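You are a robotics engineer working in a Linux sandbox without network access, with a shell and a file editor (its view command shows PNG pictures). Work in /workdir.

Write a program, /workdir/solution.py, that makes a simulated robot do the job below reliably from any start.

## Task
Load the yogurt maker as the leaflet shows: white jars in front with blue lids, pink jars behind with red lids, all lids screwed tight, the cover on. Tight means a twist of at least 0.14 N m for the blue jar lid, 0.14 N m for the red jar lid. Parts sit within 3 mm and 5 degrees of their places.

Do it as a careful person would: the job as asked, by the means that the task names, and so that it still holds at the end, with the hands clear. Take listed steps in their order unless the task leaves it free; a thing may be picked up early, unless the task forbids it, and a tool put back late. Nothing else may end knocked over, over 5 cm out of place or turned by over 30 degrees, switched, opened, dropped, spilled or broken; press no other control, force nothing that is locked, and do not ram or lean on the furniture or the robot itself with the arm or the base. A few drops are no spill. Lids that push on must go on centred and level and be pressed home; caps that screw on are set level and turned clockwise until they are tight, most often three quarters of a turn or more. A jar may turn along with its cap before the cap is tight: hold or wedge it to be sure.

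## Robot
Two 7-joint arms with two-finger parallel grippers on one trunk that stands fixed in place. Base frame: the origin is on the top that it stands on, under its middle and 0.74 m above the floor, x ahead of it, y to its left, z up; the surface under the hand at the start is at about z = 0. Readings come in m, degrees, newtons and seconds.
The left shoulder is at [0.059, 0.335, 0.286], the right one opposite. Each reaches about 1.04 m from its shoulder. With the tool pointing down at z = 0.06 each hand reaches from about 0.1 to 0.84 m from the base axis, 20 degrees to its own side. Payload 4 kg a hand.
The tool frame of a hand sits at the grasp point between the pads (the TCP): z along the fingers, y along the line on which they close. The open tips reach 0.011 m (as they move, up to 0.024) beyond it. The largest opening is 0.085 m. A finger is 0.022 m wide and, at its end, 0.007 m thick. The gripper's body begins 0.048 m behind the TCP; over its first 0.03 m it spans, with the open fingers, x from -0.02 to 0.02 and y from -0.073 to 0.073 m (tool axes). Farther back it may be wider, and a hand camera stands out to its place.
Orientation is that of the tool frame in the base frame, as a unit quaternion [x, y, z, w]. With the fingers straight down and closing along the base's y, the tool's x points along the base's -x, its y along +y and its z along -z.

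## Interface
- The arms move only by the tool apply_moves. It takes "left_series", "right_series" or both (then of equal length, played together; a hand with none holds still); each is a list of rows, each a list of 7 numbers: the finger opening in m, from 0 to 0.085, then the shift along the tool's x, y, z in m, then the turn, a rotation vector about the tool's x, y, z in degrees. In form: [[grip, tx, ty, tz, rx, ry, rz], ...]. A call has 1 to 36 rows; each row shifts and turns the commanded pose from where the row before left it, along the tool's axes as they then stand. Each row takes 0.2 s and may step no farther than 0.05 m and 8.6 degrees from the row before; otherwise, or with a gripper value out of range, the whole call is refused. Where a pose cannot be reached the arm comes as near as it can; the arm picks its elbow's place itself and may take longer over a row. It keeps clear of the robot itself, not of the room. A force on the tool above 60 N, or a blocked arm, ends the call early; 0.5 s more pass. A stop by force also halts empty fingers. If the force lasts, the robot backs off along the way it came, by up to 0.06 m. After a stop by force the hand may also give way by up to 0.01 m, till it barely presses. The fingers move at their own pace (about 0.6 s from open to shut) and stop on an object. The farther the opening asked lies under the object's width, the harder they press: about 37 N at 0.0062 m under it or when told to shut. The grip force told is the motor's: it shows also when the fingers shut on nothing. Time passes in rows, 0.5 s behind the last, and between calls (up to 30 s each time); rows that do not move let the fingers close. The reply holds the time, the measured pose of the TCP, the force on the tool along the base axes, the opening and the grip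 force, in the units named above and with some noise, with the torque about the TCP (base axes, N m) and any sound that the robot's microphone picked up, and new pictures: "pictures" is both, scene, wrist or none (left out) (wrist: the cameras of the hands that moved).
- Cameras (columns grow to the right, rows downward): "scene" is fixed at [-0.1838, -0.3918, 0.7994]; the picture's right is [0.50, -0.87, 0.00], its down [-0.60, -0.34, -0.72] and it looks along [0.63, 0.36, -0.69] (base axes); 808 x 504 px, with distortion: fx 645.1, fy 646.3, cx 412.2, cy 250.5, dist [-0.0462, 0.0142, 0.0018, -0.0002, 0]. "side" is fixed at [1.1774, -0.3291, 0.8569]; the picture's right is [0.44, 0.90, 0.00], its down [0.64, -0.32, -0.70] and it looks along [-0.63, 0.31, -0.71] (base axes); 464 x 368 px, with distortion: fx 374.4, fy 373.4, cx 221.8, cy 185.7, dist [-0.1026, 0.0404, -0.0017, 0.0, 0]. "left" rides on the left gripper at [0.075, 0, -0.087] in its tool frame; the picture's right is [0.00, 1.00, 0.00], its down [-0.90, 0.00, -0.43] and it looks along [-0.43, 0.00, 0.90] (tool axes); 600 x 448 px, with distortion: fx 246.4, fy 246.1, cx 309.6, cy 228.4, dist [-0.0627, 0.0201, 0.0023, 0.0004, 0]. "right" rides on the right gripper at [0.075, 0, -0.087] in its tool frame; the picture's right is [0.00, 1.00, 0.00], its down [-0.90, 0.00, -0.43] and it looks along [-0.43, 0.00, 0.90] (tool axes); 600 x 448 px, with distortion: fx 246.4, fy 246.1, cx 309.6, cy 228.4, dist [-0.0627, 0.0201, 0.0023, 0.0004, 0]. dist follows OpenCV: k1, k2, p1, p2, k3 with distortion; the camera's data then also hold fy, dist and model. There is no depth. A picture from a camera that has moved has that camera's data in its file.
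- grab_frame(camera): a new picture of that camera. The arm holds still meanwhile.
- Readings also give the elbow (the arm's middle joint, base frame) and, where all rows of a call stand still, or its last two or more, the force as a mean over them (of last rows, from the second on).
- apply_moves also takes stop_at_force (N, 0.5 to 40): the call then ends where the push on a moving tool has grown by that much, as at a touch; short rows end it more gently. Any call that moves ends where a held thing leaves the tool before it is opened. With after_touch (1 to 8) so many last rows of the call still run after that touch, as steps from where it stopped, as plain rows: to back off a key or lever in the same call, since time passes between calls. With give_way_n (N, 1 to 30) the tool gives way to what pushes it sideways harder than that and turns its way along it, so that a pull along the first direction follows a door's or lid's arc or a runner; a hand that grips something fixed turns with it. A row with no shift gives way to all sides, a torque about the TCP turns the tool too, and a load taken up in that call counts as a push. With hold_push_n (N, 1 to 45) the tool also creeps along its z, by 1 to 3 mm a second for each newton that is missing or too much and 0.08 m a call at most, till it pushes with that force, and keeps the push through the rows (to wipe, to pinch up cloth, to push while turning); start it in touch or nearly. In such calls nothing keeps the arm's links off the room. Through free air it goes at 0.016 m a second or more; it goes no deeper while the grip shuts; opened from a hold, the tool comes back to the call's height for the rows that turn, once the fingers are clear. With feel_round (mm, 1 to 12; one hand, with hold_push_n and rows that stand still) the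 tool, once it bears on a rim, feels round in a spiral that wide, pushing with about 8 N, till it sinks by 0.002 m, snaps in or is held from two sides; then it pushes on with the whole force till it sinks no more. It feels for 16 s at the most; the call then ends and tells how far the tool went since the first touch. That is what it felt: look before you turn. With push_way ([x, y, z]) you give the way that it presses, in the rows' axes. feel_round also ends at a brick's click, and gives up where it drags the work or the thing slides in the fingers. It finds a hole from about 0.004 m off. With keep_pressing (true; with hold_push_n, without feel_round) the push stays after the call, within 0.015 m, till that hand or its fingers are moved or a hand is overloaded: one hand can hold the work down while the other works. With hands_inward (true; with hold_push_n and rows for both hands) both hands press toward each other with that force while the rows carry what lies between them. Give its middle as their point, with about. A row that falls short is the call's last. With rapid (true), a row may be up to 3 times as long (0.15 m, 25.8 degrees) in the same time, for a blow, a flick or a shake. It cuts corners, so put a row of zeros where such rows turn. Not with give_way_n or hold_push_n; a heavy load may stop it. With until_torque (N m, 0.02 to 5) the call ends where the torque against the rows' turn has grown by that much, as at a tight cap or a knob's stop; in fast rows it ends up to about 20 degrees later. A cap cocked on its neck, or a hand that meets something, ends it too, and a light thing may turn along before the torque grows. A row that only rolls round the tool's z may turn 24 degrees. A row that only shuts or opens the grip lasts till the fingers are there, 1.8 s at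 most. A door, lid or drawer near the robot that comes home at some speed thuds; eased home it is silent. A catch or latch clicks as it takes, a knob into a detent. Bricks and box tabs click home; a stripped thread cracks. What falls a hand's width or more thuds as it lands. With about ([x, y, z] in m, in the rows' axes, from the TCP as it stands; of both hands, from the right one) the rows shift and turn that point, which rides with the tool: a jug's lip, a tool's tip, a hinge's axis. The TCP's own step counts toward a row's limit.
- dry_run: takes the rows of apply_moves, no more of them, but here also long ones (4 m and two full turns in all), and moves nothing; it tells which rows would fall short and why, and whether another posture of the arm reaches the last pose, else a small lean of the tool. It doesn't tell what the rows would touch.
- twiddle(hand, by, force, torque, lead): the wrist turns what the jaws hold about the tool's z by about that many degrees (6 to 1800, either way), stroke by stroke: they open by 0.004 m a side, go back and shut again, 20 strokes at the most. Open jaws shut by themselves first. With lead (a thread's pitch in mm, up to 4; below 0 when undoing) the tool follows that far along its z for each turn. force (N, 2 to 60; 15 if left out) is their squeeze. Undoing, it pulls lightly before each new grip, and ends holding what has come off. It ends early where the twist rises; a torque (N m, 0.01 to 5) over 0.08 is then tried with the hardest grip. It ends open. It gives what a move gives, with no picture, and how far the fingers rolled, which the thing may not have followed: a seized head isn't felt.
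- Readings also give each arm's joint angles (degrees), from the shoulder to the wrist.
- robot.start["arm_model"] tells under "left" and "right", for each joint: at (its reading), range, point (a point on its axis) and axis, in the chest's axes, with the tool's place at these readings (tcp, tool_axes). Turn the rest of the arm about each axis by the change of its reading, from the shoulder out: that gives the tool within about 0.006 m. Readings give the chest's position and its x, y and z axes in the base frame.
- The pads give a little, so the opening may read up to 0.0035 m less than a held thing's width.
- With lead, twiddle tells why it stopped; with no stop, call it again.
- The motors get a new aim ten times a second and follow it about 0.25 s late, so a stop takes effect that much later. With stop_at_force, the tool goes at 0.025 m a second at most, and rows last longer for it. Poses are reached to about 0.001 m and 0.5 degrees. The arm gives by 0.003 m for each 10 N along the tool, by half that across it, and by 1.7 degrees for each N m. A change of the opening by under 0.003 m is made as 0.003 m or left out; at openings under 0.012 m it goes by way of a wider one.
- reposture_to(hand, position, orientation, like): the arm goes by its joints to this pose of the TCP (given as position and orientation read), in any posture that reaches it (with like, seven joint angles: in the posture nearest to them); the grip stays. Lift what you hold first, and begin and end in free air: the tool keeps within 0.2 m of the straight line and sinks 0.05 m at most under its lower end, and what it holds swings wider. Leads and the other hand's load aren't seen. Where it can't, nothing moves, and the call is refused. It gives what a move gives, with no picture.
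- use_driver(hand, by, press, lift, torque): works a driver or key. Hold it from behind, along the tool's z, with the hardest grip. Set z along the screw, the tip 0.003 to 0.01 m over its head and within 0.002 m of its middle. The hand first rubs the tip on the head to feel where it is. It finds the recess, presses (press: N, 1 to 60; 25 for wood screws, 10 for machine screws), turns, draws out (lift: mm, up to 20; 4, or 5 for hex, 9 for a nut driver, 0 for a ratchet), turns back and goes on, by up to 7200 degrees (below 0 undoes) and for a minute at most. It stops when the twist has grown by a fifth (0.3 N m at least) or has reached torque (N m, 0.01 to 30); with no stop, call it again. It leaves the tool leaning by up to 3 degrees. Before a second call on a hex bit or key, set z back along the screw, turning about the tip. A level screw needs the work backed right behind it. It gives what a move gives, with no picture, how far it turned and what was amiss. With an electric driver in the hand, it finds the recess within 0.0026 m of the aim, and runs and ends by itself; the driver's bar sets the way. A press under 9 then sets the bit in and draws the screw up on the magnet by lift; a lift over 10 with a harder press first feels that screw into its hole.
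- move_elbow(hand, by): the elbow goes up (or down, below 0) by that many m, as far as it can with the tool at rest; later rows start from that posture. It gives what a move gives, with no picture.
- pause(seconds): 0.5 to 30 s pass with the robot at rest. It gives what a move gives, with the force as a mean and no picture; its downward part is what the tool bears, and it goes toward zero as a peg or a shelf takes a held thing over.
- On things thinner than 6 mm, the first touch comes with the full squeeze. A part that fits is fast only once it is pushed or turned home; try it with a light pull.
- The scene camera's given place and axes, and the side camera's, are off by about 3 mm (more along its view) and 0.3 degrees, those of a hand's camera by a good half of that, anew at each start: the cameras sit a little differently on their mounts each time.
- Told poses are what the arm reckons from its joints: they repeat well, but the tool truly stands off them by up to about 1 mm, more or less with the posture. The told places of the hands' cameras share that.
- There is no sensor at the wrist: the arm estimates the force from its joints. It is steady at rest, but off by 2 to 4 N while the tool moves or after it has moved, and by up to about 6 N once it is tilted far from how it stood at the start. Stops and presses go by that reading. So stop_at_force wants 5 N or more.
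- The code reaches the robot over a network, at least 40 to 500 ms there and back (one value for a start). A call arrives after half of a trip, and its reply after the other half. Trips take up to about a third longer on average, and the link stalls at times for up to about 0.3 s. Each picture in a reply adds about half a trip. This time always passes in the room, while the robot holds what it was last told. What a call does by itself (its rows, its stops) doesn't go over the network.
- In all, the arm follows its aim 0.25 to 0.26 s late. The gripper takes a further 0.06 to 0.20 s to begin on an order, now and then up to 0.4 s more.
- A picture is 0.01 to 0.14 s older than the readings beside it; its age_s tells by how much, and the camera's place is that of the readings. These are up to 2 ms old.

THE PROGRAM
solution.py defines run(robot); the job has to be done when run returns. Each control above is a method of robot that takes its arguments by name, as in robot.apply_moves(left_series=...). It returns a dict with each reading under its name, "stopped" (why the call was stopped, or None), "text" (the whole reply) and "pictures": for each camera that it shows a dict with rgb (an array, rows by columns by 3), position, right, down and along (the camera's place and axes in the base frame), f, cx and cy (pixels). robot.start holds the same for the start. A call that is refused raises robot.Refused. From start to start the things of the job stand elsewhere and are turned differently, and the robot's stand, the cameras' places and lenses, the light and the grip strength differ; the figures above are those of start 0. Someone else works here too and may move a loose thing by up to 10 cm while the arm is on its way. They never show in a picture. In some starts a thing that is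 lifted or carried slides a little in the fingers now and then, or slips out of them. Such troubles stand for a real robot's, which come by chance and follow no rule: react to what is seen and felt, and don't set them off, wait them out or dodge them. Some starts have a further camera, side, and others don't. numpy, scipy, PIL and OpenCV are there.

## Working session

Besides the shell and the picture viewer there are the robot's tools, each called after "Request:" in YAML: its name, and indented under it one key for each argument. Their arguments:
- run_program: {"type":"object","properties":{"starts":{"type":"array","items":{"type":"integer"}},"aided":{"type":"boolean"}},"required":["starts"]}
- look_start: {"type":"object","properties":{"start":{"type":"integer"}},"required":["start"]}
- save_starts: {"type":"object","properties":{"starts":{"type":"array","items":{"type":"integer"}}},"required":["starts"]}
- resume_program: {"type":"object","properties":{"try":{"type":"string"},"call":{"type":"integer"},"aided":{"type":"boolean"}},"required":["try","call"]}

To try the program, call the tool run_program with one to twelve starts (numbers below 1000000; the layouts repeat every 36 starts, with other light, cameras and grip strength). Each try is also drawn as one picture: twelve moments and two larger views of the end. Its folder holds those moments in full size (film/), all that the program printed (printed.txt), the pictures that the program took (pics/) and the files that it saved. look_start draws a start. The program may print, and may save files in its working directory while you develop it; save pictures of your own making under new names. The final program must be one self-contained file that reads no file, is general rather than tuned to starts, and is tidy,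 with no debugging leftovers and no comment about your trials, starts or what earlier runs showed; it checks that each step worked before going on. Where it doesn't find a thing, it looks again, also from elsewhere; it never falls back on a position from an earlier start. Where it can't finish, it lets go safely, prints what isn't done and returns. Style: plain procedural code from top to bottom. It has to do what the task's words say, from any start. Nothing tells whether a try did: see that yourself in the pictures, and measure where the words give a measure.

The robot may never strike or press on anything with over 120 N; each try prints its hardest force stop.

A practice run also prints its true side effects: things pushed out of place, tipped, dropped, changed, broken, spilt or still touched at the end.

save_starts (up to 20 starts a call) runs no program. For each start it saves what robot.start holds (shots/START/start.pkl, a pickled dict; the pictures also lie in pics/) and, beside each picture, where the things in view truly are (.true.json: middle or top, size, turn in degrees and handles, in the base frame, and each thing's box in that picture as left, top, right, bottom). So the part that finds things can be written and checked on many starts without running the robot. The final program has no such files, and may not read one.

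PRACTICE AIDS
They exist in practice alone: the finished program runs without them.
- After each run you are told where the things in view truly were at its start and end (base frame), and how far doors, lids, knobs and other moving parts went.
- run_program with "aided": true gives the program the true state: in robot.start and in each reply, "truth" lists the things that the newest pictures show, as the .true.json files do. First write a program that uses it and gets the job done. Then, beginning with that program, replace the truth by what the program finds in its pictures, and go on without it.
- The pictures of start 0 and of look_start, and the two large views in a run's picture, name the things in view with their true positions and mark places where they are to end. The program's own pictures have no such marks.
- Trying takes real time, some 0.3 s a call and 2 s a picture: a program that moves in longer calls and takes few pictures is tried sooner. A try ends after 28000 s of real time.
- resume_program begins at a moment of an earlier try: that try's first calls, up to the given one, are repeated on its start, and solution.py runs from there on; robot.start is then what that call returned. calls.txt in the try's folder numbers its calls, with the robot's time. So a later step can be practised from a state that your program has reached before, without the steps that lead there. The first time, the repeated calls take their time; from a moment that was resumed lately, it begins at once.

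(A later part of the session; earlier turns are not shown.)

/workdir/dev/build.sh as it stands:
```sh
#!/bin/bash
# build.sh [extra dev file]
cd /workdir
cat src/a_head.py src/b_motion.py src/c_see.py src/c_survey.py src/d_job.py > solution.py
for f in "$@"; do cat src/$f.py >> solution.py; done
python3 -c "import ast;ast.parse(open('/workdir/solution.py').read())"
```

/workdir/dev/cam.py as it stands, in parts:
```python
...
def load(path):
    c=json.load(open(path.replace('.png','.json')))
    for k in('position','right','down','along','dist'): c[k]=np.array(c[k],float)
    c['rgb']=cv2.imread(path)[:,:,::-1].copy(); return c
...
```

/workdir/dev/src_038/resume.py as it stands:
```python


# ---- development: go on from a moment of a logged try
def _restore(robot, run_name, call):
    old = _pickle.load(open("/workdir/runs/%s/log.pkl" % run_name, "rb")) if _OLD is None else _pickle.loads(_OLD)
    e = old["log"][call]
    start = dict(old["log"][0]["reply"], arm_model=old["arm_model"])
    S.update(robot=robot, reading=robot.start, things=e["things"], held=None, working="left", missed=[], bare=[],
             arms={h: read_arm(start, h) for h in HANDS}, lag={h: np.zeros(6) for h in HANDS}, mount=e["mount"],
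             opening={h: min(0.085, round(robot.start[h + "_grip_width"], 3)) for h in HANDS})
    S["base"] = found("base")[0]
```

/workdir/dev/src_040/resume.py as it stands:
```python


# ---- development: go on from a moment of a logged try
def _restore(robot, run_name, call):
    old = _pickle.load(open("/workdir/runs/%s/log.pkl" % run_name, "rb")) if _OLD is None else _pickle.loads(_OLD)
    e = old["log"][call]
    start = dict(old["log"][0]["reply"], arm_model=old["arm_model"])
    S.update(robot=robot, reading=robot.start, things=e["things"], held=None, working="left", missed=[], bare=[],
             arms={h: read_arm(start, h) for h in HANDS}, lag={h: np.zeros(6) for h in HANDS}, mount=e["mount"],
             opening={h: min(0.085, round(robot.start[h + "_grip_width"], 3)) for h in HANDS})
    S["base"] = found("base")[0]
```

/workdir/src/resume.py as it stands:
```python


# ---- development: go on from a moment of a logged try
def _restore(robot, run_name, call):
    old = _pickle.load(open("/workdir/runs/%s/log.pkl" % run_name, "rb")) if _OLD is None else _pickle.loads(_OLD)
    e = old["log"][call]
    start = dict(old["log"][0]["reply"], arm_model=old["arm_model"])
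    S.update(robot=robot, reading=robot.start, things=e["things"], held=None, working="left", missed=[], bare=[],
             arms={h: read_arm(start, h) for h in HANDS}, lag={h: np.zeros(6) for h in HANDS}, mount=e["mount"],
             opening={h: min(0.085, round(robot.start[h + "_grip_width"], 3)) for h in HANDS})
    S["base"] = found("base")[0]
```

Request:
run_program:
  starts: [360,363,364,365,366,367,369,370,377,383,392,394]

```text
start 360: the program ran to its end; ended at 1170 s after 562 calls; force stops 0; side effects: none; picture: runs/042_start360/film.png
truly, at the start (base frame, m): yogurt maker base middle [0.475, 0.054, 0.027], turned 0.0 degrees; white yogurt jar middle [0.298, -0.07, 0.033], turned -5.0 degrees; white yogurt jar middle [0.225, 0.07, 0.033], turned -4.0 degrees; white yogurt jar middle [0.133, -0.012, 0.033], turned -12.0 degrees; pink yogurt jar middle [0.301, 0.089, 0.033], turned -2.0 degrees; pink yogurt jar middle [0.214, -0.067, 0.033], turned -14.0 degrees; pink yogurt jar middle [0.092, 0.119, 0.033], turned -3.0 degrees; clear cover middle [0.829, 0.082, 0.039], turned -5.0 degrees; blue jar lid middle [0.4, -0.106, 0.007], turned 6.0 degrees; blue jar lid middle [0.561, -0.145, 0.007], turned 115.0 degrees; blue jar lid middle [0.719, -0.085, 0.007], turned 5.0 degrees; red jar lid middle [0.475, -0.095, 0.007], turned 0.0 degrees; red jar lid middle [0.644, -0.111, 0.007], turned 4.0 degrees; red jar lid middle [0.843, -0.111, 0.007], turned 82.0 degrees; yogurt maker leaflet middle [0.595, 0.339, 0.133], turned 1.0 degrees
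truly, at the end (base frame, m): yogurt maker base middle [0.476, 0.055, 0.027], turned 0.0 degrees; white yogurt jar middle [0.551, 0.017, 0.051], turned 172.0 degrees; white yogurt jar middle [0.399, 0.018, 0.051], turned 95.0 degrees; white yogurt jar middle [0.475, 0.017, 0.051], turned -155.0 degrees; pink yogurt jar middle [0.4, 0.094, 0.051], turned 74.0 degrees; pink yogurt jar middle [0.476, 0.094, 0.051], turned 81.0 degrees; pink yogurt jar middle [0.551, 0.093, 0.051], turned 43.0 degrees; clear cover middle [0.476, 0.055, 0.085], turned 0.0 degrees; blue jar lid middle [0.475, 0.017, 0.079], turned 133.0 degrees; blue jar lid middle [0.551, 0.017, 0.079], turned -164.0 degrees; blue jar lid middle [0.399, 0.018, 0.079], turned 37.0 degrees; red jar lid middle [0.4, 0.094, 0.079], turned 74.0 degrees; red jar lid middle [0.551, 0.093, 0.079], turned 64.0 degrees; red jar lid middle [0.476, 0.094, 0.079], turned 102.0 degrees

start 363: the program ran to its end; ended at 1586 s after 766 calls; force stops 0; side effects: none; picture: runs/042_start363/film.png
truly, at the start (base frame, m): yogurt maker base middle [0.623, 0.096, 0.027], turned 0.0 degrees; white yogurt jar middle [0.408, -0.1, 0.033], turned -70.0 degrees; white yogurt jar middle [0.386, 0.165, 0.033], turned -3.0 degrees; white yogurt jar middle [0.223, -0.088, 0.033], turned -17.0 degrees; pink yogurt jar middle [0.42, 0.053, 0.033], turned -16.0 degrees; pink yogurt jar middle [0.329, 0.018, 0.033], turned -120.0 degrees; pink yogurt jar middle [0.296, 0.211, 0.033], turned -20.0 degrees; clear cover middle [0.925, 0.068, 0.039], turned 2.0 degrees; blue jar lid middle [0.5, -0.094, 0.007], turned 12.0 degrees; blue jar lid middle [0.655, -0.075, 0.007], turned 63.0 degrees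; blue jar lid middle [0.714, -0.162, 0.007], turned 16.0 degrees; red jar lid middle [0.575, -0.095, 0.007], turned 0.0 degrees; red jar lid middle [0.769, -0.073, 0.007], turned -115.0 degrees; red jar lid middle [0.864, -0.201, 0.007], turned 29.0 degrees; yogurt maker leaflet middle [0.623, 0.32, 0.133], turned -3.0 degrees
truly, at the end (base frame, m): yogurt maker base middle [0.623, 0.096, 0.027], turned 0.0 degrees; white yogurt jar middle [0.699, 0.059, 0.051], turned 43.0 degrees; white yogurt jar middle [0.546, 0.058, 0.051], turned -137.0 degrees; white yogurt jar middle [0.622, 0.058, 0.051], turned -179.0 degrees; pink yogurt jar middle [0.699, 0.135, 0.051], turned 135.0 degrees; pink yogurt jar middle [0.623, 0.135, 0.051], turned 58.0 degrees; pink yogurt jar middle [0.547, 0.136, 0.051], turned 175.0 degrees; clear cover middle [0.925, 0.068, 0.039], turned 2.0 degrees; blue jar lid middle [0.699, 0.059, 0.079], turned 71.0 degrees; blue jar lid middle [0.571, 0.068, 0.073], turned -143.0 degrees; blue jar lid middle [0.622, 0.058, 0.079], turned 151.0 degrees; red jar lid middle [0.699, 0.135, 0.079], turned 51.0 degrees; red jar lid middle [0.623, 0.135, 0.079], turned -100.0 degrees; red jar lid middle [0.547, 0.136, 0.079], turned 138.0 degrees
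Stopped: no blue lid could be brought to its place. Not done: blue lid, cover.

start 364: the program ran to its end; ended at 1204 s after 576 calls; force stops 0; side effects: none; picture: runs/042_start364/film.png
truly, at the start (base frame, m): yogurt maker base middle [0.511, 0.077, 0.027], turned 1.0 degrees; white yogurt jar middle [0.293, -0.095, 0.033], turned 15.0 degrees; white yogurt jar middle [0.212, 0.13, 0.033], turned -11.0 degrees; white yogurt jar middle [0.115, -0.115, 0.033], turned 28.0 degrees; pink yogurt jar middle [0.315, 0.122, 0.033], turned -32.0 degrees; pink yogurt jar middle [0.199, -0.105, 0.033], turned 6.0 degrees; pink yogurt jar middle [0.17, 0.04, 0.033], turned -2.0 degrees; clear cover middle [0.814, 0.048, 0.039], turned -3.0 degrees; blue jar lid middle [0.388, -0.104, 0.007], turned 4.0 degrees; blue jar lid middle [0.557, -0.13, 0.007], turned -5.0 degrees; blue jar lid middle [0.681, -0.186, 0.007], turned 10.0 degrees; red jar lid middle [0.466, -0.09, 0.007], turned -4.0 degrees; red jar lid middle [0.706, -0.1, 0.007], turned 25.0 degrees; red jar lid middle [0.789, -0.13, 0.007], turned 179.0 degrees; yogurt maker leaflet middle [0.6, 0.312, 0.133], turned -4.0 degrees
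truly, at the end (base frame, m): yogurt maker base middle [0.512, 0.077, 0.027], turned 1.0 degrees; white yogurt jar middle [0.588, 0.041, 0.051], turned 174.0 degrees; white yogurt jar middle [0.436, 0.037, 0.051], turned 112.0 degrees; white yogurt jar middle [0.512, 0.039, 0.051], turned 179.0 degrees; pink yogurt jar middle [0.435, 0.114, 0.051], turned 143.0 degrees; pink yogurt jar middle [0.511, 0.116, 0.051], turned 94.0 degrees; pink yogurt jar middle [0.587, 0.118, 0.051], turned 46.0 degrees; clear cover middle [0.511, 0.075, 0.085], turned 1.0 degrees; blue jar lid middle [0.436, 0.037, 0.079], turned 59.0 degrees; blue jar lid middle [0.588, 0.041, 0.079], turned 102.0 degrees; blue jar lid middle [0.512, 0.039, 0.079], turned 69.0 degrees; red jar lid middle [0.587, 0.118, 0.079], turned 93.0 degrees; red jar lid middle [0.435, 0.114, 0.079], turned 88.0 degrees; red jar lid middle [0.511, 0.116, 0.079], turned 179.0 degrees

start 365: the program ran to its end; ended at 1182 s after 587 calls; force stops 0; side effects: none; picture: runs/042_start365/film.png
truly, at the start (base frame, m): yogurt maker base middle [0.622, 0.061, 0.027], turned -1.0 degrees; white yogurt jar middle [0.422, -0.003, 0.033], turned 3.0 degrees; white yogurt jar middle [0.286, 0.148, 0.033], turned 9.0 degrees; white yogurt jar middle [0.236, -0.068, 0.033], turned -17.0 degrees; pink yogurt jar middle [0.371, 0.141, 0.033], turned -14.0 degrees; pink yogurt jar middle [0.371, -0.138, 0.033], turned -5.0 degrees; pink yogurt jar middle [0.329, -0.006, 0.033], turned 25.0 degrees; clear cover middle [0.925, 0.077, 0.039], turned -6.0 degrees; blue jar lid middle [0.467, -0.152, 0.007], turned -173.0 degrees; blue jar lid middle [0.672, -0.076, 0.007], turned 0.0 degrees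; blue jar lid middle [0.74, -0.192, 0.007], turned 1.0 degrees; red jar lid middle [0.587, -0.132, 0.007], turned 5.0 degrees; red jar lid middle [0.796, -0.087, 0.007], turned 26.0 degrees; red jar lid middle [0.923, -0.128, 0.007], turned -35.0 degrees; yogurt maker leaflet middle [0.707, 0.299, 0.133], turned 1.0 degrees
truly, at the end (base frame, m): yogurt maker base middle [0.622, 0.062, 0.027], turned -1.0 degrees; white yogurt jar middle [0.622, 0.025, 0.051], turned 94.0 degrees; white yogurt jar middle [0.698, 0.024, 0.051], turned 82.0 degrees; white yogurt jar middle [0.545, 0.025, 0.051], turned 126.0 degrees; pink yogurt jar middle [0.546, 0.101, 0.051], turned 175.0 degrees; pink yogurt jar middle [0.699, 0.1, 0.051], turned 137.0 degrees; pink yogurt jar middle [0.623, 0.101, 0.051], turned 117.0 degrees; clear cover middle [0.624, 0.061, 0.085], turned -1.0 degrees; blue jar lid middle [0.622, 0.025, 0.079], turned 175.0 degrees; blue jar lid middle [0.545, 0.025, 0.079], turned 30.0 degrees; blue jar lid middle [0.698, 0.024, 0.079], turned 25.0 degrees; red jar lid middle [0.699, 0.1, 0.079], turned 36.0 degrees; red jar lid middle [0.623, 0.101, 0.079], turned 43.0 degrees; red jar lid middle [0.546, 0.101, 0.079], turned 61.0 degrees

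start 366: the program ran to its end; ended at 1207 s after 556 calls; force stops 0; side effects: none; picture: runs/042_start366/film.png
truly, at the start (base frame, m): yogurt maker base middle [0.494, 0.08, 0.027], turned -1.0 degrees; white yogurt jar middle [0.312, -0.053, 0.033], turned -16.0 degrees; white yogurt jar middle [0.243, 0.159, 0.033], turned -12.0 degrees; white yogurt jar middle [0.124, -0.055, 0.033], turned 8.0 degrees; pink yogurt jar middle [0.285, 0.068, 0.033], turned -10.0 degrees; pink yogurt jar middle [0.208, -0.047, 0.033], turned -14.0 degrees; pink yogurt jar middle [0.096, 0.134, 0.033], turned 5.0 degrees; clear cover middle [0.815, 0.081, 0.039], turned -14.0 degrees; blue jar lid middle [0.388, -0.1, 0.007], turned 1.0 degrees; blue jar lid middle [0.556, -0.091, 0.007], turned 8.0 degrees; blue jar lid middle [0.719, -0.113, 0.007], turned -10.0 degrees; red jar lid middle [0.47, -0.107, 0.007], turned -32.0 degrees; red jar lid middle [0.587, -0.171, 0.007], turned 87.0 degrees; red jar lid middle [0.811, -0.129, 0.007], turned -7.0 degrees; yogurt maker leaflet middle [0.593, 0.333, 0.133], turned 3.0 degrees
truly, at the end (base frame, m): yogurt maker base middle [0.495, 0.079, 0.027], turned -1.0 degrees; white yogurt jar middle [0.569, 0.041, 0.051], turned 75.0 degrees; white yogurt jar middle [0.418, 0.044, 0.051], turned 49.0 degrees; white yogurt jar middle [0.493, 0.042, 0.051], turned 91.0 degrees; pink yogurt jar middle [0.419, 0.12, 0.051], turned -121.0 degrees; pink yogurt jar middle [0.496, 0.119, 0.051], turned 104.0 degrees; pink yogurt jar middle [0.571, 0.117, 0.051], turned 47.0 degrees; clear cover middle [0.495, 0.079, 0.085], turned -1.0 degrees; blue jar lid middle [0.569, 0.041, 0.079], turned -21.0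 degrees; blue jar lid middle [0.493, 0.042, 0.079], turned -20.0 degrees; blue jar lid middle [0.418, 0.044, 0.079], turned 15.0 degrees; red jar lid middle [0.571, 0.117, 0.079], turned -6.0 degrees; red jar lid middle [0.496, 0.119, 0.079], turned 101.0 degrees; red jar lid middle [0.419, 0.12, 0.079], turned 129.0 degrees

start 367: the program ran to its end; ended at 1376 s after 639 calls; force stops 0; side effects: none; picture: runs/042_start367/film.png
truly, at the start (base frame, m): yogurt maker base middle [0.502, 0.073, 0.027], turned 7.0 degrees; white yogurt jar middle [0.294, -0.096, 0.033], turned 16.0 degrees; white yogurt jar middle [0.26, 0.195, 0.033], turned -12.0 degrees; white yogurt jar middle [0.121, -0.13, 0.033], turned 29.0 degrees; pink yogurt jar middle [0.301, 0.002, 0.033], turned 15.0 degrees; pink yogurt jar middle [0.183, -0.016, 0.033], turned -8.0 degrees; pink yogurt jar middle [0.146, 0.151, 0.033], turned -16.0 degrees; clear cover middle [0.788, 0.084, 0.039], turned -4.0 degrees; blue jar lid middle [0.373, -0.097, 0.007], turned 6.0 degrees; blue jar lid middle [0.55, -0.11, 0.007], turned 179.0 degrees; blue jar lid middle [0.737, -0.161, 0.007], turned 7.0 degrees; red jar lid middle [0.463, -0.132, 0.007], turned -66.0 degrees; red jar lid middle [0.637, -0.114, 0.007], turned 14.0 degrees; red jar lid middle [0.822, -0.138, 0.007], turned -26.0 degrees; yogurt maker leaflet middle [0.563, 0.294, 0.133], turned 0.0 degrees
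truly, at the end (base frame, m): yogurt maker base middle [0.502, 0.073, 0.027], turned 7.0 degrees; white yogurt jar middle [0.581, 0.044, 0.051], turned 145.0 degrees; white yogurt jar middle [0.43, 0.027, 0.051], turned 118.0 degrees; white yogurt jar middle [0.506, 0.036, 0.051], turned 143.0 degrees; pink yogurt jar middle [0.498, 0.112, 0.051], turned 123.0 degrees; pink yogurt jar middle [0.423, 0.103, 0.051], turned 111.0 degrees; pink yogurt jar middle [0.574, 0.121, 0.051], turned 22.0 degrees; clear cover middle [0.503, 0.074, 0.085], turned 6.0 degrees; blue jar lid middle [0.506, 0.036, 0.079], turned 10.0 degrees; blue jar lid middle [0.581, 0.044, 0.079], turned -129.0 degrees; blue jar lid middle [0.43, 0.027, 0.079], turned 100.0 degrees; red jar lid middle [0.574, 0.121, 0.079], turned -64.0 degrees; red jar lid middle [0.498, 0.112, 0.079], turned 25.0 degrees; red jar lid middle [0.423, 0.103, 0.079], turned -22.0 degrees; yogurt maker leaflet middle [0.563, 0.294, 0.133], turned 0.0 degrees

start 369: the program ran to its end; ended at 1304 s after 657 calls; force stops 0; side effects: none; picture: runs/042_start369/film.png
truly, at the start (base frame, m): yogurt maker base middle [0.598, 0.082, 0.027], turned -1.0 degrees; white yogurt jar middle [0.393, -0.012, 0.033], turned 8.0 degrees; white yogurt jar middle [0.402, 0.18, 0.033], turned 30.0 degrees; white yogurt jar middle [0.34, -0.104, 0.033], turned 17.0 degrees; pink yogurt jar middle [0.414, 0.086, 0.033], turned -3.0 degrees; pink yogurt jar middle [0.316, 0.01, 0.033], turned -8.0 degrees; pink yogurt jar middle [0.266, 0.181, 0.033], turned -10.0 degrees; clear cover middle [0.911, 0.062, 0.039], turned 2.0 degrees; blue jar lid middle [0.475, -0.092, 0.007], turned -12.0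 degrees; blue jar lid middle [0.66, -0.13, 0.007], turned -4.0 degrees; blue jar lid middle [0.816, -0.089, 0.007], turned 2.0 degrees; red jar lid middle [0.574, -0.159, 0.007], turned 163.0 degrees; red jar lid middle [0.741, -0.068, 0.007], turned 3.0 degrees; red jar lid middle [0.928, -0.113, 0.007], turned 135.0 degrees; yogurt maker leaflet middle [0.684, 0.33, 0.133], turned 0.0 degrees
truly, at the end (base frame, m): yogurt maker base middle [0.598, 0.082, 0.027], turned -1.0 degrees; white yogurt jar middle [0.597, 0.044, 0.051], turned 83.0 degrees; white yogurt jar middle [0.521, 0.046, 0.051], turned 103.0 degrees; white yogurt jar middle [0.673, 0.043, 0.051], turned 143.0 degrees; pink yogurt jar middle [0.6, 0.121, 0.051], turned 127.0 degrees; pink yogurt jar middle [0.675, 0.119, 0.051], turned 166.0 degrees; pink yogurt jar middle [0.524, 0.122, 0.051], turned 121.0 degrees; clear cover middle [0.598, 0.082, 0.085], turned 0.0 degrees; blue jar lid middle [0.673, 0.043, 0.079], turned -151.0 degrees; blue jar lid middle [0.597, 0.044, 0.079], turned 21.0 degrees; blue jar lid middle [0.521, 0.046, 0.079], turned 43.0 degrees; red jar lid middle [0.675, 0.119, 0.079], turned -121.0 degrees; red jar lid middle [0.524, 0.122, 0.079], turned 29.0 degrees; red jar lid middle [0.6, 0.121, 0.079], turned -178.0 degrees

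start 370: the program ran to its end; ended at 1432 s after 567 calls; force stops 0; side effects: none; picture: runs/042_start370/film.png
truly, at the start (base frame, m): yogurt maker base middle [0.386, 0.087, 0.027], turned -1.0 degrees; white yogurt jar middle [0.191, -0.006, 0.033], turned -9.0 degrees; white yogurt jar middle [0.128, 0.11, 0.033], turned 1.0 degrees; white yogurt jar middle [0.084, -0.115, 0.033], turned 26.0 degrees; pink yogurt jar middle [0.206, 0.12, 0.033], turned 4.0 degrees; pink yogurt jar middle [0.179, -0.107, 0.033], turned 30.0 degrees; pink yogurt jar middle [0.045, 0.144, 0.033], turned 38.0 degrees; clear cover middle [0.673, 0.054, 0.039], turned -1.0 degrees; blue jar lid middle [0.266, -0.104, 0.007], turned -95.0 degrees; blue jar lid middle [0.458, -0.094, 0.007], turned -1.0 degrees; blue jar lid middle [0.635, -0.129, 0.007], turned -9.0 degrees; red jar lid middle [0.359, -0.127, 0.007], turned 17.0 degrees; red jar lid middle [0.452, -0.171, 0.007], turned -6.0 degrees; red jar lid middle [0.752, -0.119, 0.007], turned 9.0 degrees; yogurt maker leaflet middle [0.466, 0.315, 0.133], turned 4.0 degrees
truly, at the end (base frame, m): yogurt maker base middle [0.386, 0.087, 0.027], turned -1.0 degrees; white yogurt jar middle [0.386, 0.05, 0.051], turned 52.0 degrees; white yogurt jar middle [0.31, 0.051, 0.051], turned 46.0 degrees; white yogurt jar middle [0.462, 0.048, 0.051], turned 114.0 degrees; pink yogurt jar middle [0.312, 0.127, 0.051], turned 100.0 degrees; pink yogurt jar middle [0.463, 0.124, 0.051], turned 156.0 degrees; pink yogurt jar middle [0.388, 0.126, 0.051], turned 37.0 degrees; clear cover middle [0.386, 0.088, 0.085], turned -1.0 degrees; blue jar lid middle [0.386, 0.05, 0.079], turned -79.0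 degrees; blue jar lid middle [0.31, 0.051, 0.079], turned -1.0 degrees; blue jar lid middle [0.462, 0.048, 0.079], turned -2.0 degrees; red jar lid middle [0.463, 0.124, 0.079], turned 31.0 degrees; red jar lid middle [0.388, 0.126, 0.079], turned -35.0 degrees; red jar lid middle [0.312, 0.127, 0.079], turned 1.0 degrees; yogurt maker leaflet middle [0.466, 0.315, 0.133], turned 4.0 degrees

start 377: the program ran to its end; ended at 1224 s after 565 calls; force stops 0; side effects: none; picture: runs/042_start377/film.png
truly, at the start (base frame, m): yogurt maker base middle [0.435, -0.241, 0.027], turned -88.0 degrees; white yogurt jar middle [0.316, -0.058, 0.033], turned -84.0 degrees; white yogurt jar middle [0.518, 0.037, 0.033], turned -91.0 degrees; white yogurt jar middle [0.239, 0.066, 0.033], turned -107.0 degrees; pink yogurt jar middle [0.545, -0.053, 0.033], turned -92.0 degrees; pink yogurt jar middle [0.209, -0.038, 0.033], turned -63.0 degrees; pink yogurt jar middle [0.382, 0.124, 0.033], turned -93.0 degrees; clear cover middle [0.438, -0.566, 0.039], turned -83.0 degrees; blue jar lid middle [0.255, -0.147, 0.007], turned -101.0 degrees; blue jar lid middle [0.226, -0.31, 0.007], turned -118.0 degrees; blue jar lid middle [0.196, -0.478, 0.007], turned -103.0 degrees; red jar lid middle [0.247, -0.225, 0.007], turned -93.0 degrees; red jar lid middle [0.285, -0.464, 0.007], turned -69.0 degrees; red jar lid middle [0.242, -0.613, 0.007], turned -66.0 degrees; yogurt maker leaflet middle [0.674, -0.335, 0.133], turned -85.0 degrees
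truly, at the end (base frame, m): yogurt maker base middle [0.436, -0.241, 0.027], turned -88.0 degrees; white yogurt jar middle [0.398, -0.241, 0.051], turned 14.0 degrees; white yogurt jar middle [0.395, -0.165, 0.051], turned 40.0 degrees; white yogurt jar middle [0.401, -0.317, 0.051], turned -74.0 degrees; pink yogurt jar middle [0.476, -0.314, 0.051], turned -83.0 degrees; pink yogurt jar middle [0.473, -0.238, 0.051], turned 9.0 degrees; pink yogurt jar middle [0.47, -0.163, 0.051], turned -48.0 degrees; clear cover middle [0.435, -0.24, 0.085], turned 92.0 degrees; blue jar lid middle [0.401, -0.317, 0.079], turned -90.0 degrees; blue jar lid middle [0.398, -0.241, 0.079], turned -80.0 degrees; blue jar lid middle [0.395, -0.165, 0.079], turned -4.0 degrees; red jar lid middle [0.476, -0.314, 0.079], turned -90.0 degrees; red jar lid middle [0.47, -0.163, 0.079], turned -5.0 degrees; red jar lid middle [0.473, -0.238, 0.079], turned 35.0 degrees

start 383: the program ran to its end; ended at 1207 s after 566 calls; force stops 0; side effects: none; picture: runs/042_start383/film.png
truly, at the start (base frame, m): yogurt maker base middle [0.474, -0.157, 0.027], turned -39.0 degrees; white yogurt jar middle [0.28, -0.08, 0.033], turned -57.0 degrees; white yogurt jar middle [0.322, 0.088, 0.033], turned -23.0 degrees; white yogurt jar middle [0.102, 0.016, 0.033], turned -41.0 degrees; pink yogurt jar middle [0.338, -0.029, 0.033], turned -44.0 degrees; pink yogurt jar middle [0.145, -0.078, 0.033], turned -23.0 degrees; pink yogurt jar middle [0.265, 0.184, 0.033], turned -17.0 degrees; clear cover middle [0.704, -0.372, 0.039], turned -39.0 degrees; blue jar lid middle [0.245, -0.25, 0.007], turned -55.0 degrees; blue jar lid middle [0.393, -0.324, 0.007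], turned -22.0 degrees; blue jar lid middle [0.42, -0.502, 0.007], turned -69.0 degrees; red jar lid middle [0.339, -0.262, 0.007], turned -45.0 degrees; red jar lid middle [0.476, -0.42, 0.007], turned -15.0 degrees; red jar lid middle [0.577, -0.469, 0.007], turned -51.0 degrees; yogurt maker leaflet middle [0.57, 0.101, 0.133], turned -39.0 degrees
truly, at the end (base frame, m): yogurt maker base middle [0.475, -0.157, 0.027], turned -39.0 degrees; white yogurt jar middle [0.45, -0.186, 0.051], turned 54.0 degrees; white yogurt jar middle [0.51, -0.233, 0.051], turned 68.0 degrees; white yogurt jar middle [0.392, -0.138, 0.051], turned 109.0 degrees; pink yogurt jar middle [0.557, -0.174, 0.051], turned 104.0 degrees; pink yogurt jar middle [0.498, -0.127, 0.051], turned 96.0 degrees; pink yogurt jar middle [0.44, -0.079, 0.051], turned 80.0 degrees; clear cover middle [0.475, -0.157, 0.085], turned -39.0 degrees; blue jar lid middle [0.392, -0.138, 0.079], turned -38.0 degrees; blue jar lid middle [0.45, -0.186, 0.079], turned -25.0 degrees; blue jar lid middle [0.51, -0.233, 0.079], turned -31.0 degrees; red jar lid middle [0.44, -0.079, 0.079], turned 29.0 degrees; red jar lid middle [0.557, -0.174, 0.079], turned -17.0 degrees; red jar lid middle [0.498, -0.127, 0.079], turned -96.0 degrees

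start 392: the program ran to its end; ended at 1477 s after 683 calls; force stops 0; side effects: none; picture: runs/042_start392/film.png
truly, at the start (base frame, m): yogurt maker base middle [0.365, -0.1, 0.027], turned -90.0 degrees; white yogurt jar middle [0.272, 0.088, 0.033], turned -82.0 degrees; white yogurt jar middle [0.466, 0.12, 0.033], turned -108.0 degrees; white yogurt jar middle [0.255, 0.293, 0.033], turned -96.0 degrees; pink yogurt jar middle [0.377, 0.096, 0.033], turned -97.0 degrees; pink yogurt jar middle [0.149, 0.155, 0.033], turned -77.0 degrees; pink yogurt jar middle [0.338, 0.317, 0.033], turned -110.0 degrees; clear cover middle [0.393, -0.441, 0.039], turned -87.0 degrees; blue jar lid middle [0.126, -0.096, 0.007], turned -94.0 degrees; blue jar lid middle [0.214, -0.169, 0.007], turned -98.0 degrees; blue jar lid middle [0.151, -0.321, 0.007], turned -97.0 degrees; red jar lid middle [0.227, -0.09, 0.007], turned -92.0 degrees; red jar lid middle [0.247, -0.286, 0.007], turned -79.0 degrees; red jar lid middle [0.234, -0.408, 0.007], turned -118.0 degrees; yogurt maker leaflet middle [0.637, -0.054, 0.133], turned -88.0 degrees
truly, at the end (base frame, m): yogurt maker base middle [0.365, -0.1, 0.027], turned -90.0 degrees; white yogurt jar middle [0.328, -0.175, 0.051], turned -86.0 degrees; white yogurt jar middle [0.328, -0.1, 0.051], turned -39.0 degrees; white yogurt jar middle [0.328, -0.023, 0.051], turned -47.0 degrees; pink yogurt jar middle [0.403, -0.024, 0.051], turned 8.0 degrees; pink yogurt jar middle [0.404, -0.176, 0.051], turned -66.0 degrees; pink yogurt jar middle [0.404, -0.099, 0.051], turned -90.0 degrees; clear cover middle [0.367, -0.1, 0.085], turned 90.0 degrees; blue jar lid middle [0.328, -0.175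, 0.079], turned -67.0 degrees; blue jar lid middle [0.328, -0.1, 0.079], turned -149.0 degrees; blue jar lid middle [0.328, -0.023, 0.079], turned 113.0 degrees; red jar lid middle [0.404, -0.099, 0.079], turned -161.0 degrees; red jar lid middle [0.404, -0.176, 0.079], turned -75.0 degrees; red jar lid middle [0.403, -0.024, 0.079], turned -38.0 degrees

start 394: the program ran to its end; ended at 1299 s after 647 calls; force stops 0; side effects: none; picture: runs/042_start394/film.png
truly, at the start (base frame, m): yogurt maker base middle [0.43, -0.247, 0.027], turned -89.0 degrees; white yogurt jar middle [0.313, -0.044, 0.033], turned -88.0 degrees; white yogurt jar middle [0.503, 0.051, 0.033], turned -69.0 degrees; white yogurt jar middle [0.217, 0.066, 0.033], turned -55.0 degrees; pink yogurt jar middle [0.462, -0.045, 0.033], turned -94.0 degrees; pink yogurt jar middle [0.206, -0.044, 0.033], turned -119.0 degrees; pink yogurt jar middle [0.379, 0.109, 0.033], turned -124.0 degrees; clear cover middle [0.453, -0.584, 0.039], turned -86.0 degrees; blue jar lid middle [0.286, -0.148, 0.007], turned -94.0 degrees; blue jar lid middle [0.259, -0.309, 0.007], turned 166.0 degrees; blue jar lid middle [0.16, -0.36, 0.007], turned -58.0 degrees; red jar lid middle [0.257, -0.221, 0.007], turned -88.0 degrees; red jar lid middle [0.275, -0.425, 0.007], turned -28.0 degrees; red jar lid middle [0.168, -0.541, 0.007], turned -113.0 degrees; yogurt maker leaflet middle [0.681, -0.261, 0.133], turned -89.0 degrees
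truly, at the end (base frame, m): yogurt maker base middle [0.431, -0.248, 0.027], turned -89.0 degrees; white yogurt jar middle [0.392, -0.172, 0.051], turned -34.0 degrees; white yogurt jar middle [0.394, -0.247, 0.051], turned 106.0 degrees; white yogurt jar middle [0.394, -0.324, 0.051], turned 69.0 degrees; pink yogurt jar middle [0.47, -0.322, 0.051], turned -59.0 degrees; pink yogurt jar middle [0.468, -0.246, 0.051], turned -54.0 degrees; pink yogurt jar middle [0.466, -0.171, 0.051], turned -87.0 degrees; clear cover middle [0.431, -0.249, 0.085], turned 91.0 degrees; blue jar lid middle [0.394, -0.324, 0.079], turned 45.0 degrees; blue jar lid middle [0.394, -0.247, 0.079], turned -112.0 degrees; blue jar lid middle [0.392, -0.172, 0.079], turned 111.0 degrees; red jar lid middle [0.47, -0.322, 0.079], turned -97.0 degrees; red jar lid middle [0.466, -0.171, 0.079], turned 17.0 degrees; red jar lid middle [0.468, -0.246, 0.079], turned -2.0 degrees
```

```bash
cd /workdir; sed -n '440,560p' runs/042_start363/calls.txt | cut -c1-150 | head -20; ls runs/042_start363/pics | grep png | tail -130 | tr '\n' ' ' | sed 's/.png//g'
```

```text
440 930.5 s apply_moves
441 932.7 s apply_moves
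442 933.8 s apply_moves
443 934.7 s apply_moves
444 935.8 s apply_moves
445 937.5 s apply_moves
446 938.9 s apply_moves
447 940.2 s apply_moves
448 942.1 s apply_moves
449 943.2 s apply_moves
450 943.5 s grab_frame
451 944.9 s apply_moves
452 945.8 s apply_moves
453 950.0 s apply_moves
454 951.9 s apply_moves
455 953.2 s apply_moves
456 962.4 s apply_moves
457 963.8 s apply_moves
458 967.9 s apply_moves
459 972.0 s apply_moves
109_left 114_left 127_left 184_right 186_right 191_right 204_left 260_right 262_right 267_right 280_left 337_left 339_left 344_left 353_left 355_left 360_left 368_left 370_left 375_left 382_left 384_left 390_left 401_left 484_right 486_right 491_right 502_right 550_right 553_right 558_right 569_right 586_right 590_right 592_right 594_right 596_left 599_left 601_left 604_right 608_right 610_right 612_right 614_left 616_left 618_left 622_right 626_right 628_right 630_right 632_left 634_left 636_left 639_right 643_right 645_right 647_right 649_left 651_left 653_left 657_right 661_right 663_right 665_right 667_left 669_left 671_left 674_right 678_right 680_right 682_right 684_left 686_left 688_left 692_right 696_right 698_right 700_right 702_left 704_left 706_left 709_right 713_right 715_right 717_right 719_left 721_left 723_left 727_right 731_right 733_right 735_right 737_left 739_left 741_left 744_right 748_right 750_right 752_right 754_left 756_left 758_left 761_right 766_right 768_right 770_right 772_left 774_left 776_left 779_right 783_right 785_right 787_right 789_left 791_left 793_left 796_right 800_right 802_right 804_right 806_left 808_left 811_left 814_right 818_right 820_right 822_right 824_left 826_left 828_left 
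```

View /workdir/runs/042_start363/film.png

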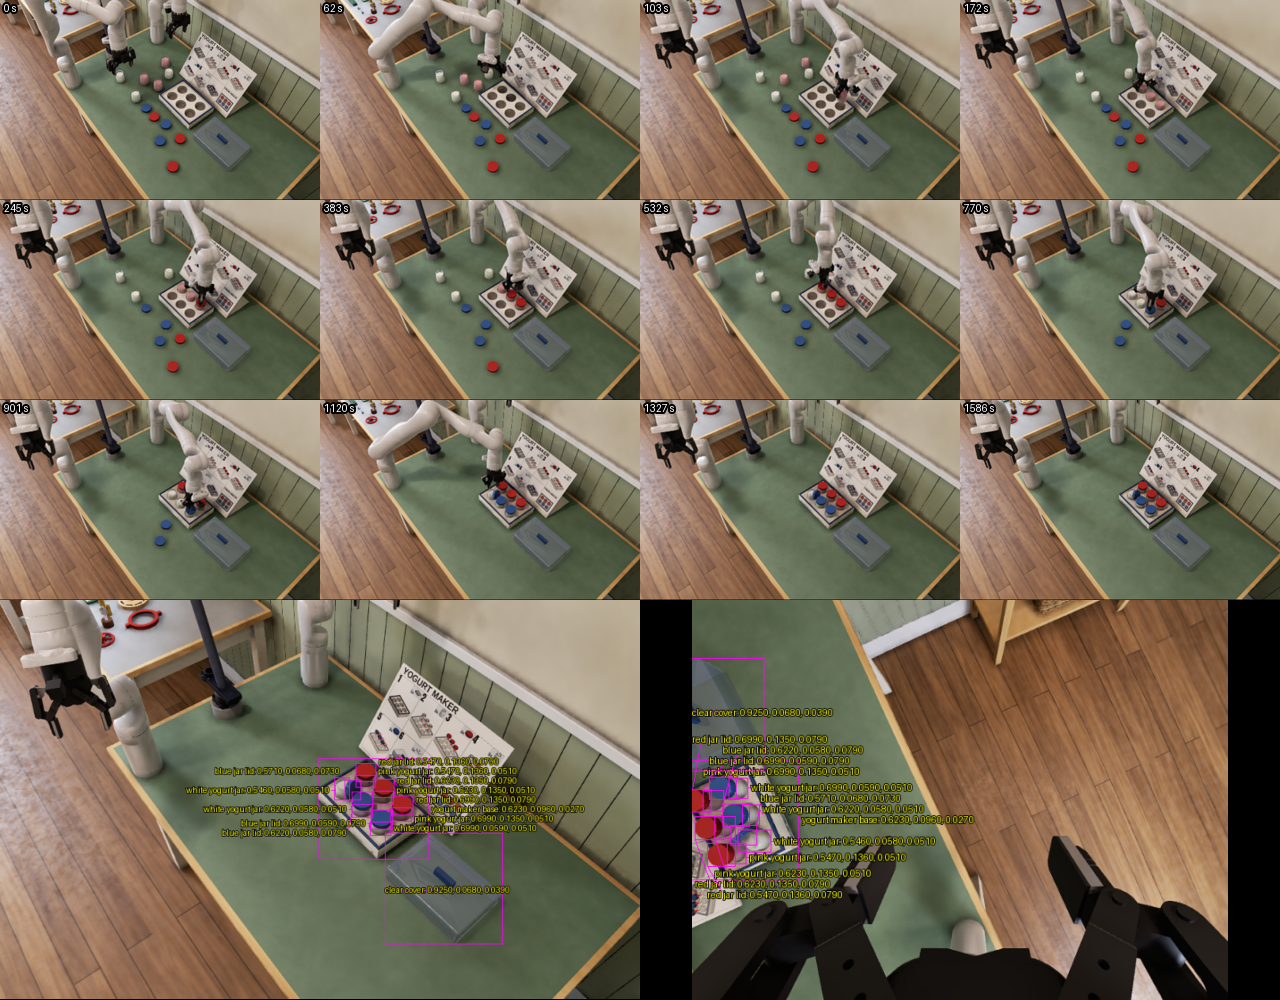

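```bash
cd /workdir; python3 - <<'EOF'
import cv2,numpy as np,glob
ims=[]
for n in ['550_right','553_right','558_right','569_right','586_right','590_right','604_right','622_right','639_right']:
    im=cv2.imread(f'runs/042_start363/pics/{n}.png'); im=cv2.resize(im,None,fx=.7,fy=.7,interpolation=cv2.INTER_AREA); cv2.putText(im,n,(5,15),0,.5,(0,255,255),1); ims.append(im)
cv2.imwrite('dev/a.png',np.vstack([np.hstack(ims[i:i+3]) for i in (0,3,6)]))
EOF
sed -n '505,560p' runs/042_start363/calls.txt | awk '{printf "%s:%s:%s ",$1,$2,substr($4,1,1)}'
```

```text
505:1075.4:a 506:1076.5:a 507:1077.4:a 508:1078.3:a 509:1079.8:a 510:1081.3:a 511:1082.6:a 512:1083.7:a 513:1085.2:a 514:1085.5:g 515:1086.7:a 516:1087.6:a 517:1091.7:a 518:1093.6:a 519:1094.9:a 520:1102.8:a 521:1103.9:a 522:1108.2:a 523:1112.3:a 524:1113.7:a 525:1115.3:a 526:1116.2:a 527:1117.3:a 528:1119.6:r 529:1123.5:a 530:1123.8:g 531:1124.8:a 532:1127.0:r 533:1130.2:a 534:1130.5:g 535:1132.5:a 536:1132.8:g 537:1134.7:a 538:1134.9:g 539:1137.7:a 540:1137.9:g 541:1140.9:r 542:1142.8:a 543:1143.1:g 544:1145.2:a 545:1145.6:g 546:1154.0:r 547:1158.3:a 548:1158.6:g 549:1159.6:a 550:1161.7:r 551:1165.7:a 552:1165.8:g 553:1167.9:a 554:1168.2:g 555:1170.0:a 556:1170.3:g 557:1172.5:a 558:1172.8:g 559:1174.8:a 560:1175.0:g 
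```

View /workdir/dev/a.png

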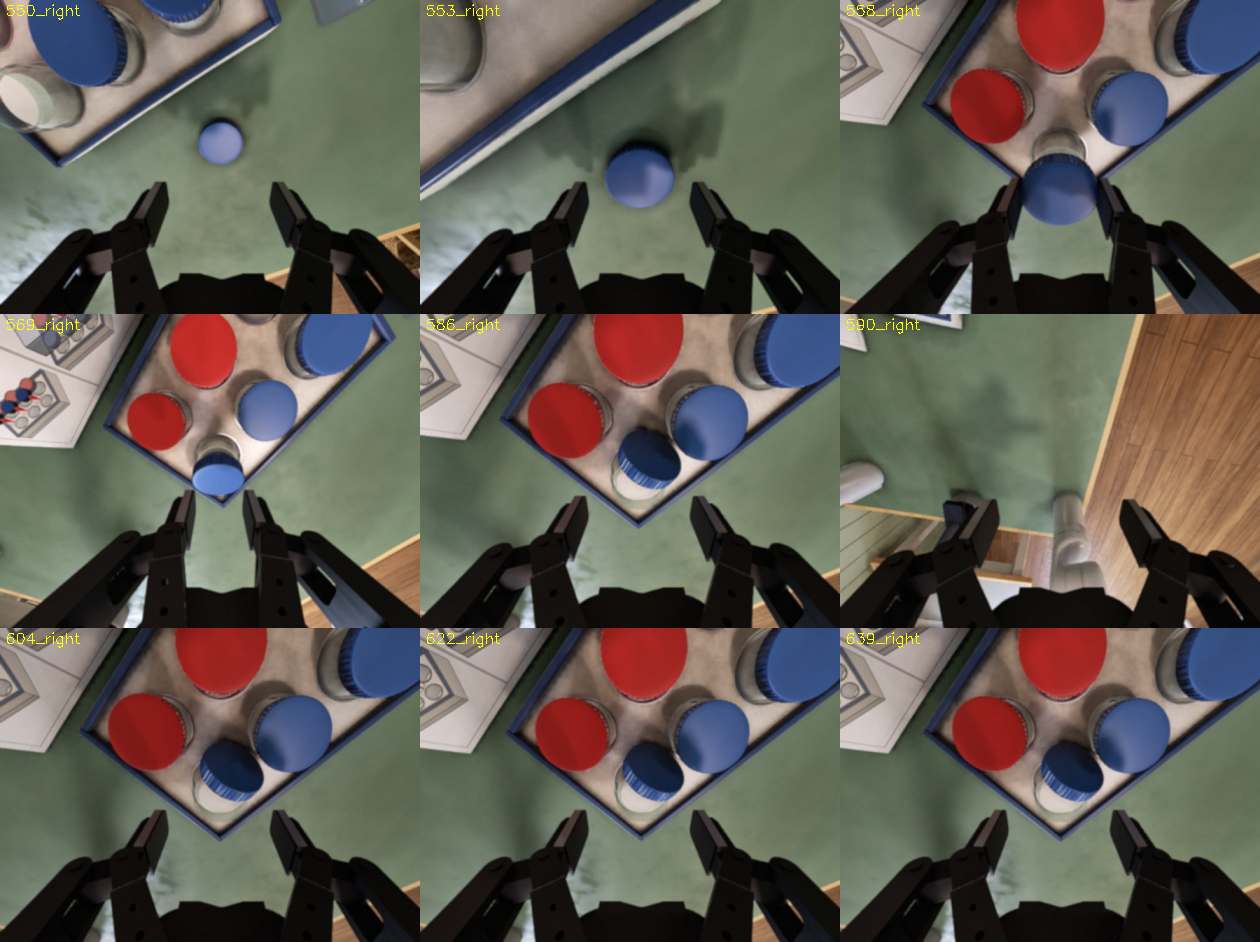

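```bash
cd /workdir; cp solution.py dev/sol_042.py; cp -r src dev/src_042; dev/build.sh log
```

```text
(no output)
```

Request:
run_program:
  starts: [363]
  aided: true

```text
start 363: the program ran to its end; ended at 1433 s after 649 calls; force stops 0; side effects: none; picture: runs/043_start363/film.png
truly, at the start (base frame, m): yogurt maker base middle [0.623, 0.096, 0.027], turned 0.0 degrees; white yogurt jar middle [0.408, -0.1, 0.033], turned -70.0 degrees; white yogurt jar middle [0.386, 0.165, 0.033], turned -3.0 degrees; white yogurt jar middle [0.223, -0.088, 0.033], turned -17.0 degrees; pink yogurt jar middle [0.42, 0.053, 0.033], turned -16.0 degrees; pink yogurt jar middle [0.329, 0.018, 0.033], turned -120.0 degrees; pink yogurt jar middle [0.296, 0.211, 0.033], turned -20.0 degrees; clear cover middle [0.925, 0.068, 0.039], turned 2.0 degrees; blue jar lid middle [0.5, -0.094, 0.007], turned 12.0 degrees; blue jar lid middle [0.655, -0.075, 0.007], turned 63.0 degrees; blue jar lid middle [0.714, -0.162, 0.007], turned 16.0 degrees; red jar lid middle [0.575, -0.095, 0.007], turned 0.0 degrees; red jar lid middle [0.769, -0.073, 0.007], turned -115.0 degrees; red jar lid middle [0.864, -0.201, 0.007], turned 29.0 degrees; yogurt maker leaflet middle [0.623, 0.32, 0.133], turned -3.0 degrees
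truly, at the end (base frame, m): yogurt maker base middle [0.623, 0.096, 0.027], turned 0.0 degrees; white yogurt jar middle [0.622, 0.059, 0.051], turned -93.0 degrees; white yogurt jar middle [0.546, 0.06, 0.051], turned 150.0 degrees; white yogurt jar middle [0.698, 0.059, 0.051], turned 96.0 degrees; pink yogurt jar middle [0.699, 0.135, 0.051], turned 139.0 degrees; pink yogurt jar middle [0.623, 0.135, 0.051], turned 33.0 degrees; pink yogurt jar middle [0.547, 0.136, 0.051], turned -177.0 degrees; clear cover middle [0.622, 0.097, 0.085], turned 0.0 degrees; blue jar lid middle [0.698, 0.059, 0.079], turned 54.0 degrees; blue jar lid middle [0.546, 0.06, 0.079], turned 123.0 degrees; blue jar lid middle [0.622, 0.059, 0.079], turned 123.0 degrees; red jar lid middle [0.699, 0.135, 0.079], turned 56.0 degrees; red jar lid middle [0.623, 0.135, 0.079], turned -124.0 degrees; red jar lid middle [0.547, 0.136, 0.079], turned 143.0 degrees
[296 t647] STOP stopped in row 1 (left hand): the held thing left the tool; the commanded pose is now the measured one
[296 t647] TEXT heard: thud
[296 t648] no travel left [6.96000e-01 5.80000e-02 1.59000e-01 2.84466e+02 0.00000e+00]
[296 t648] PUT False white jar 2 off [-283.1 -156.4] yaw 0.5
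[309 t666] search 6 []
[312 t679] PICK False white jar lying left 300 0 0.0766 AWRY
[327 t716] confirm white jar lying False q0.07 [ 0.3668 -0.2547  0.    ] err [  9. -15.   4.] TILT 90
[328 t718] PICK False white jar lying left 210 -35.0 0.0709 AWRY
[328 t718] turned over left [ 0.368 -0.254  0.   ]
[340 t733] search 6 []
[359 t781] PICK False white jar lying left 300 0 0.0759 AWRY
[387 t852] turned over left [ 0.403 -0.14   0.105]
[400 t870] search 6 []
```

```bash
cd /workdir; sed -n '492,531p' runs/042_start363/calls.txt | awk '{printf "%s:%s:%s ",$1,$2,substr($4,1,1)}'; echo; python3 - <<'EOF'
import cv2,numpy as np,json
ims=[]
for n in ['491_right','502_right','558_right','569_right']:
    im=cv2.imread(f'runs/042_start363/pics/{n}.png'); j=json.load(open(f'runs/042_start363/pics/{n}.json')); print(n,np.round(j['position'],4))
    ims.append(cv2.resize(im[150:350,210:410],None,fx=1.6,fy=1.6,interpolation=cv2.INTER_CUBIC))
cv2.imwrite('dev/a.png',np.hstack(ims))
EOF
cat dev/mkresume.py
```

```text
492:1052.1:a 493:1053.0:a 494:1054.2:a 495:1057.0:a 496:1057.2:g 497:1063.2:a 498:1063.5:g 499:1065.6:a 500:1067.6:a 501:1069.7:a 502:1071.7:a 503:1071.9:g 504:1073.0:a 505:1075.4:a 506:1076.5:a 507:1077.4:a 508:1078.3:a 509:1079.8:a 510:1081.3:a 511:1082.6:a 512:1083.7:a 513:1085.2:a 514:1085.5:g 515:1086.7:a 516:1087.6:a 517:1091.7:a 518:1093.6:a 519:1094.9:a 520:1102.8:a 521:1103.9:a 522:1108.2:a 523:1112.3:a 524:1113.7:a 525:1115.3:a 526:1116.2:a 527:1117.3:a 528:1119.6:r 529:1123.5:a 530:1123.8:g 531:1124.8:a 
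491_right [0.6742 0.1114 0.2156]
502_right [0.6858 0.1046 0.2541]
558_right [0.601  0.1141 0.2164]
569_right [0.6081 0.1079 0.2547]
# mkresume.py RUN CALL body.py : solution.py = program + log + state of that call + body
import sys,pickle,subprocess,numpy as np
run,call,body=sys.argv[1],int(sys.argv[2]),sys.argv[3]
subprocess.run(['/workdir/dev/build.sh','log'])
old=pickle.load(open(f'/workdir/runs/{run}/log.pkl','rb'))
slim=dict(arm_model=old['arm_model'],log={0:dict(reply={k:old['log'][0]['reply'][k] for k in('chest axes','chest position')}),call:{k:old['log'][call][k] for k in('things','mount')}})
with open('/workdir/solution.py','a') as f:
    f.write('\n_OLD=%r\n'%pickle.dumps(slim)+open('/workdir/src/resume.py').read()+'\n\ndef _run(robot):\n    _restore(robot, %r, %d)\n    _body()\n\n'%(run,call)+open(body).read())
```

View /workdir/dev/a.png

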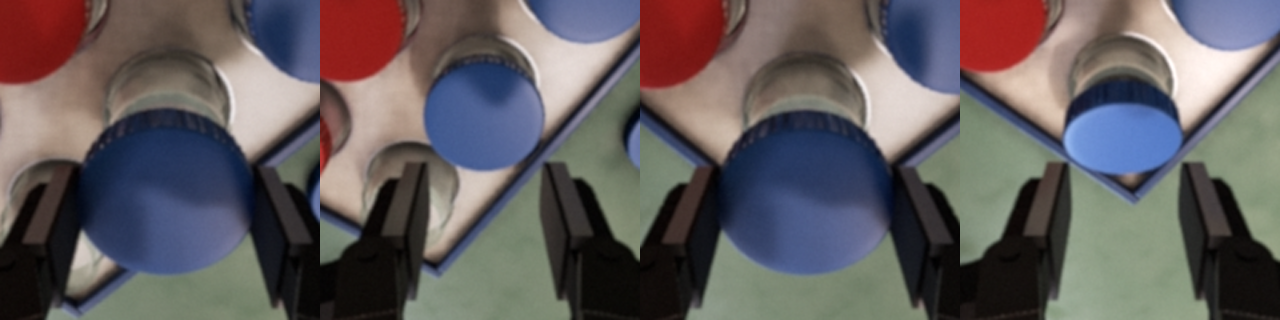

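```bash
cd /workdir; cat > solution.py <<'EOF'
import numpy as np
def run(robot):
    s = robot.start
    print(s["right_position"], s["right_grip_width"], s["right_wrist_force"], s["right_torque"], s["stopped"])
    r = robot.grab_frame(camera="right")
    for t in r["truth"]:
        if np.hypot(t["centre"][0] - .546, t["centre"][1] - .058) < .04:
            print(t["name"], t["centre"], t["tilt"])
EOF
```

```text
(no output)
```

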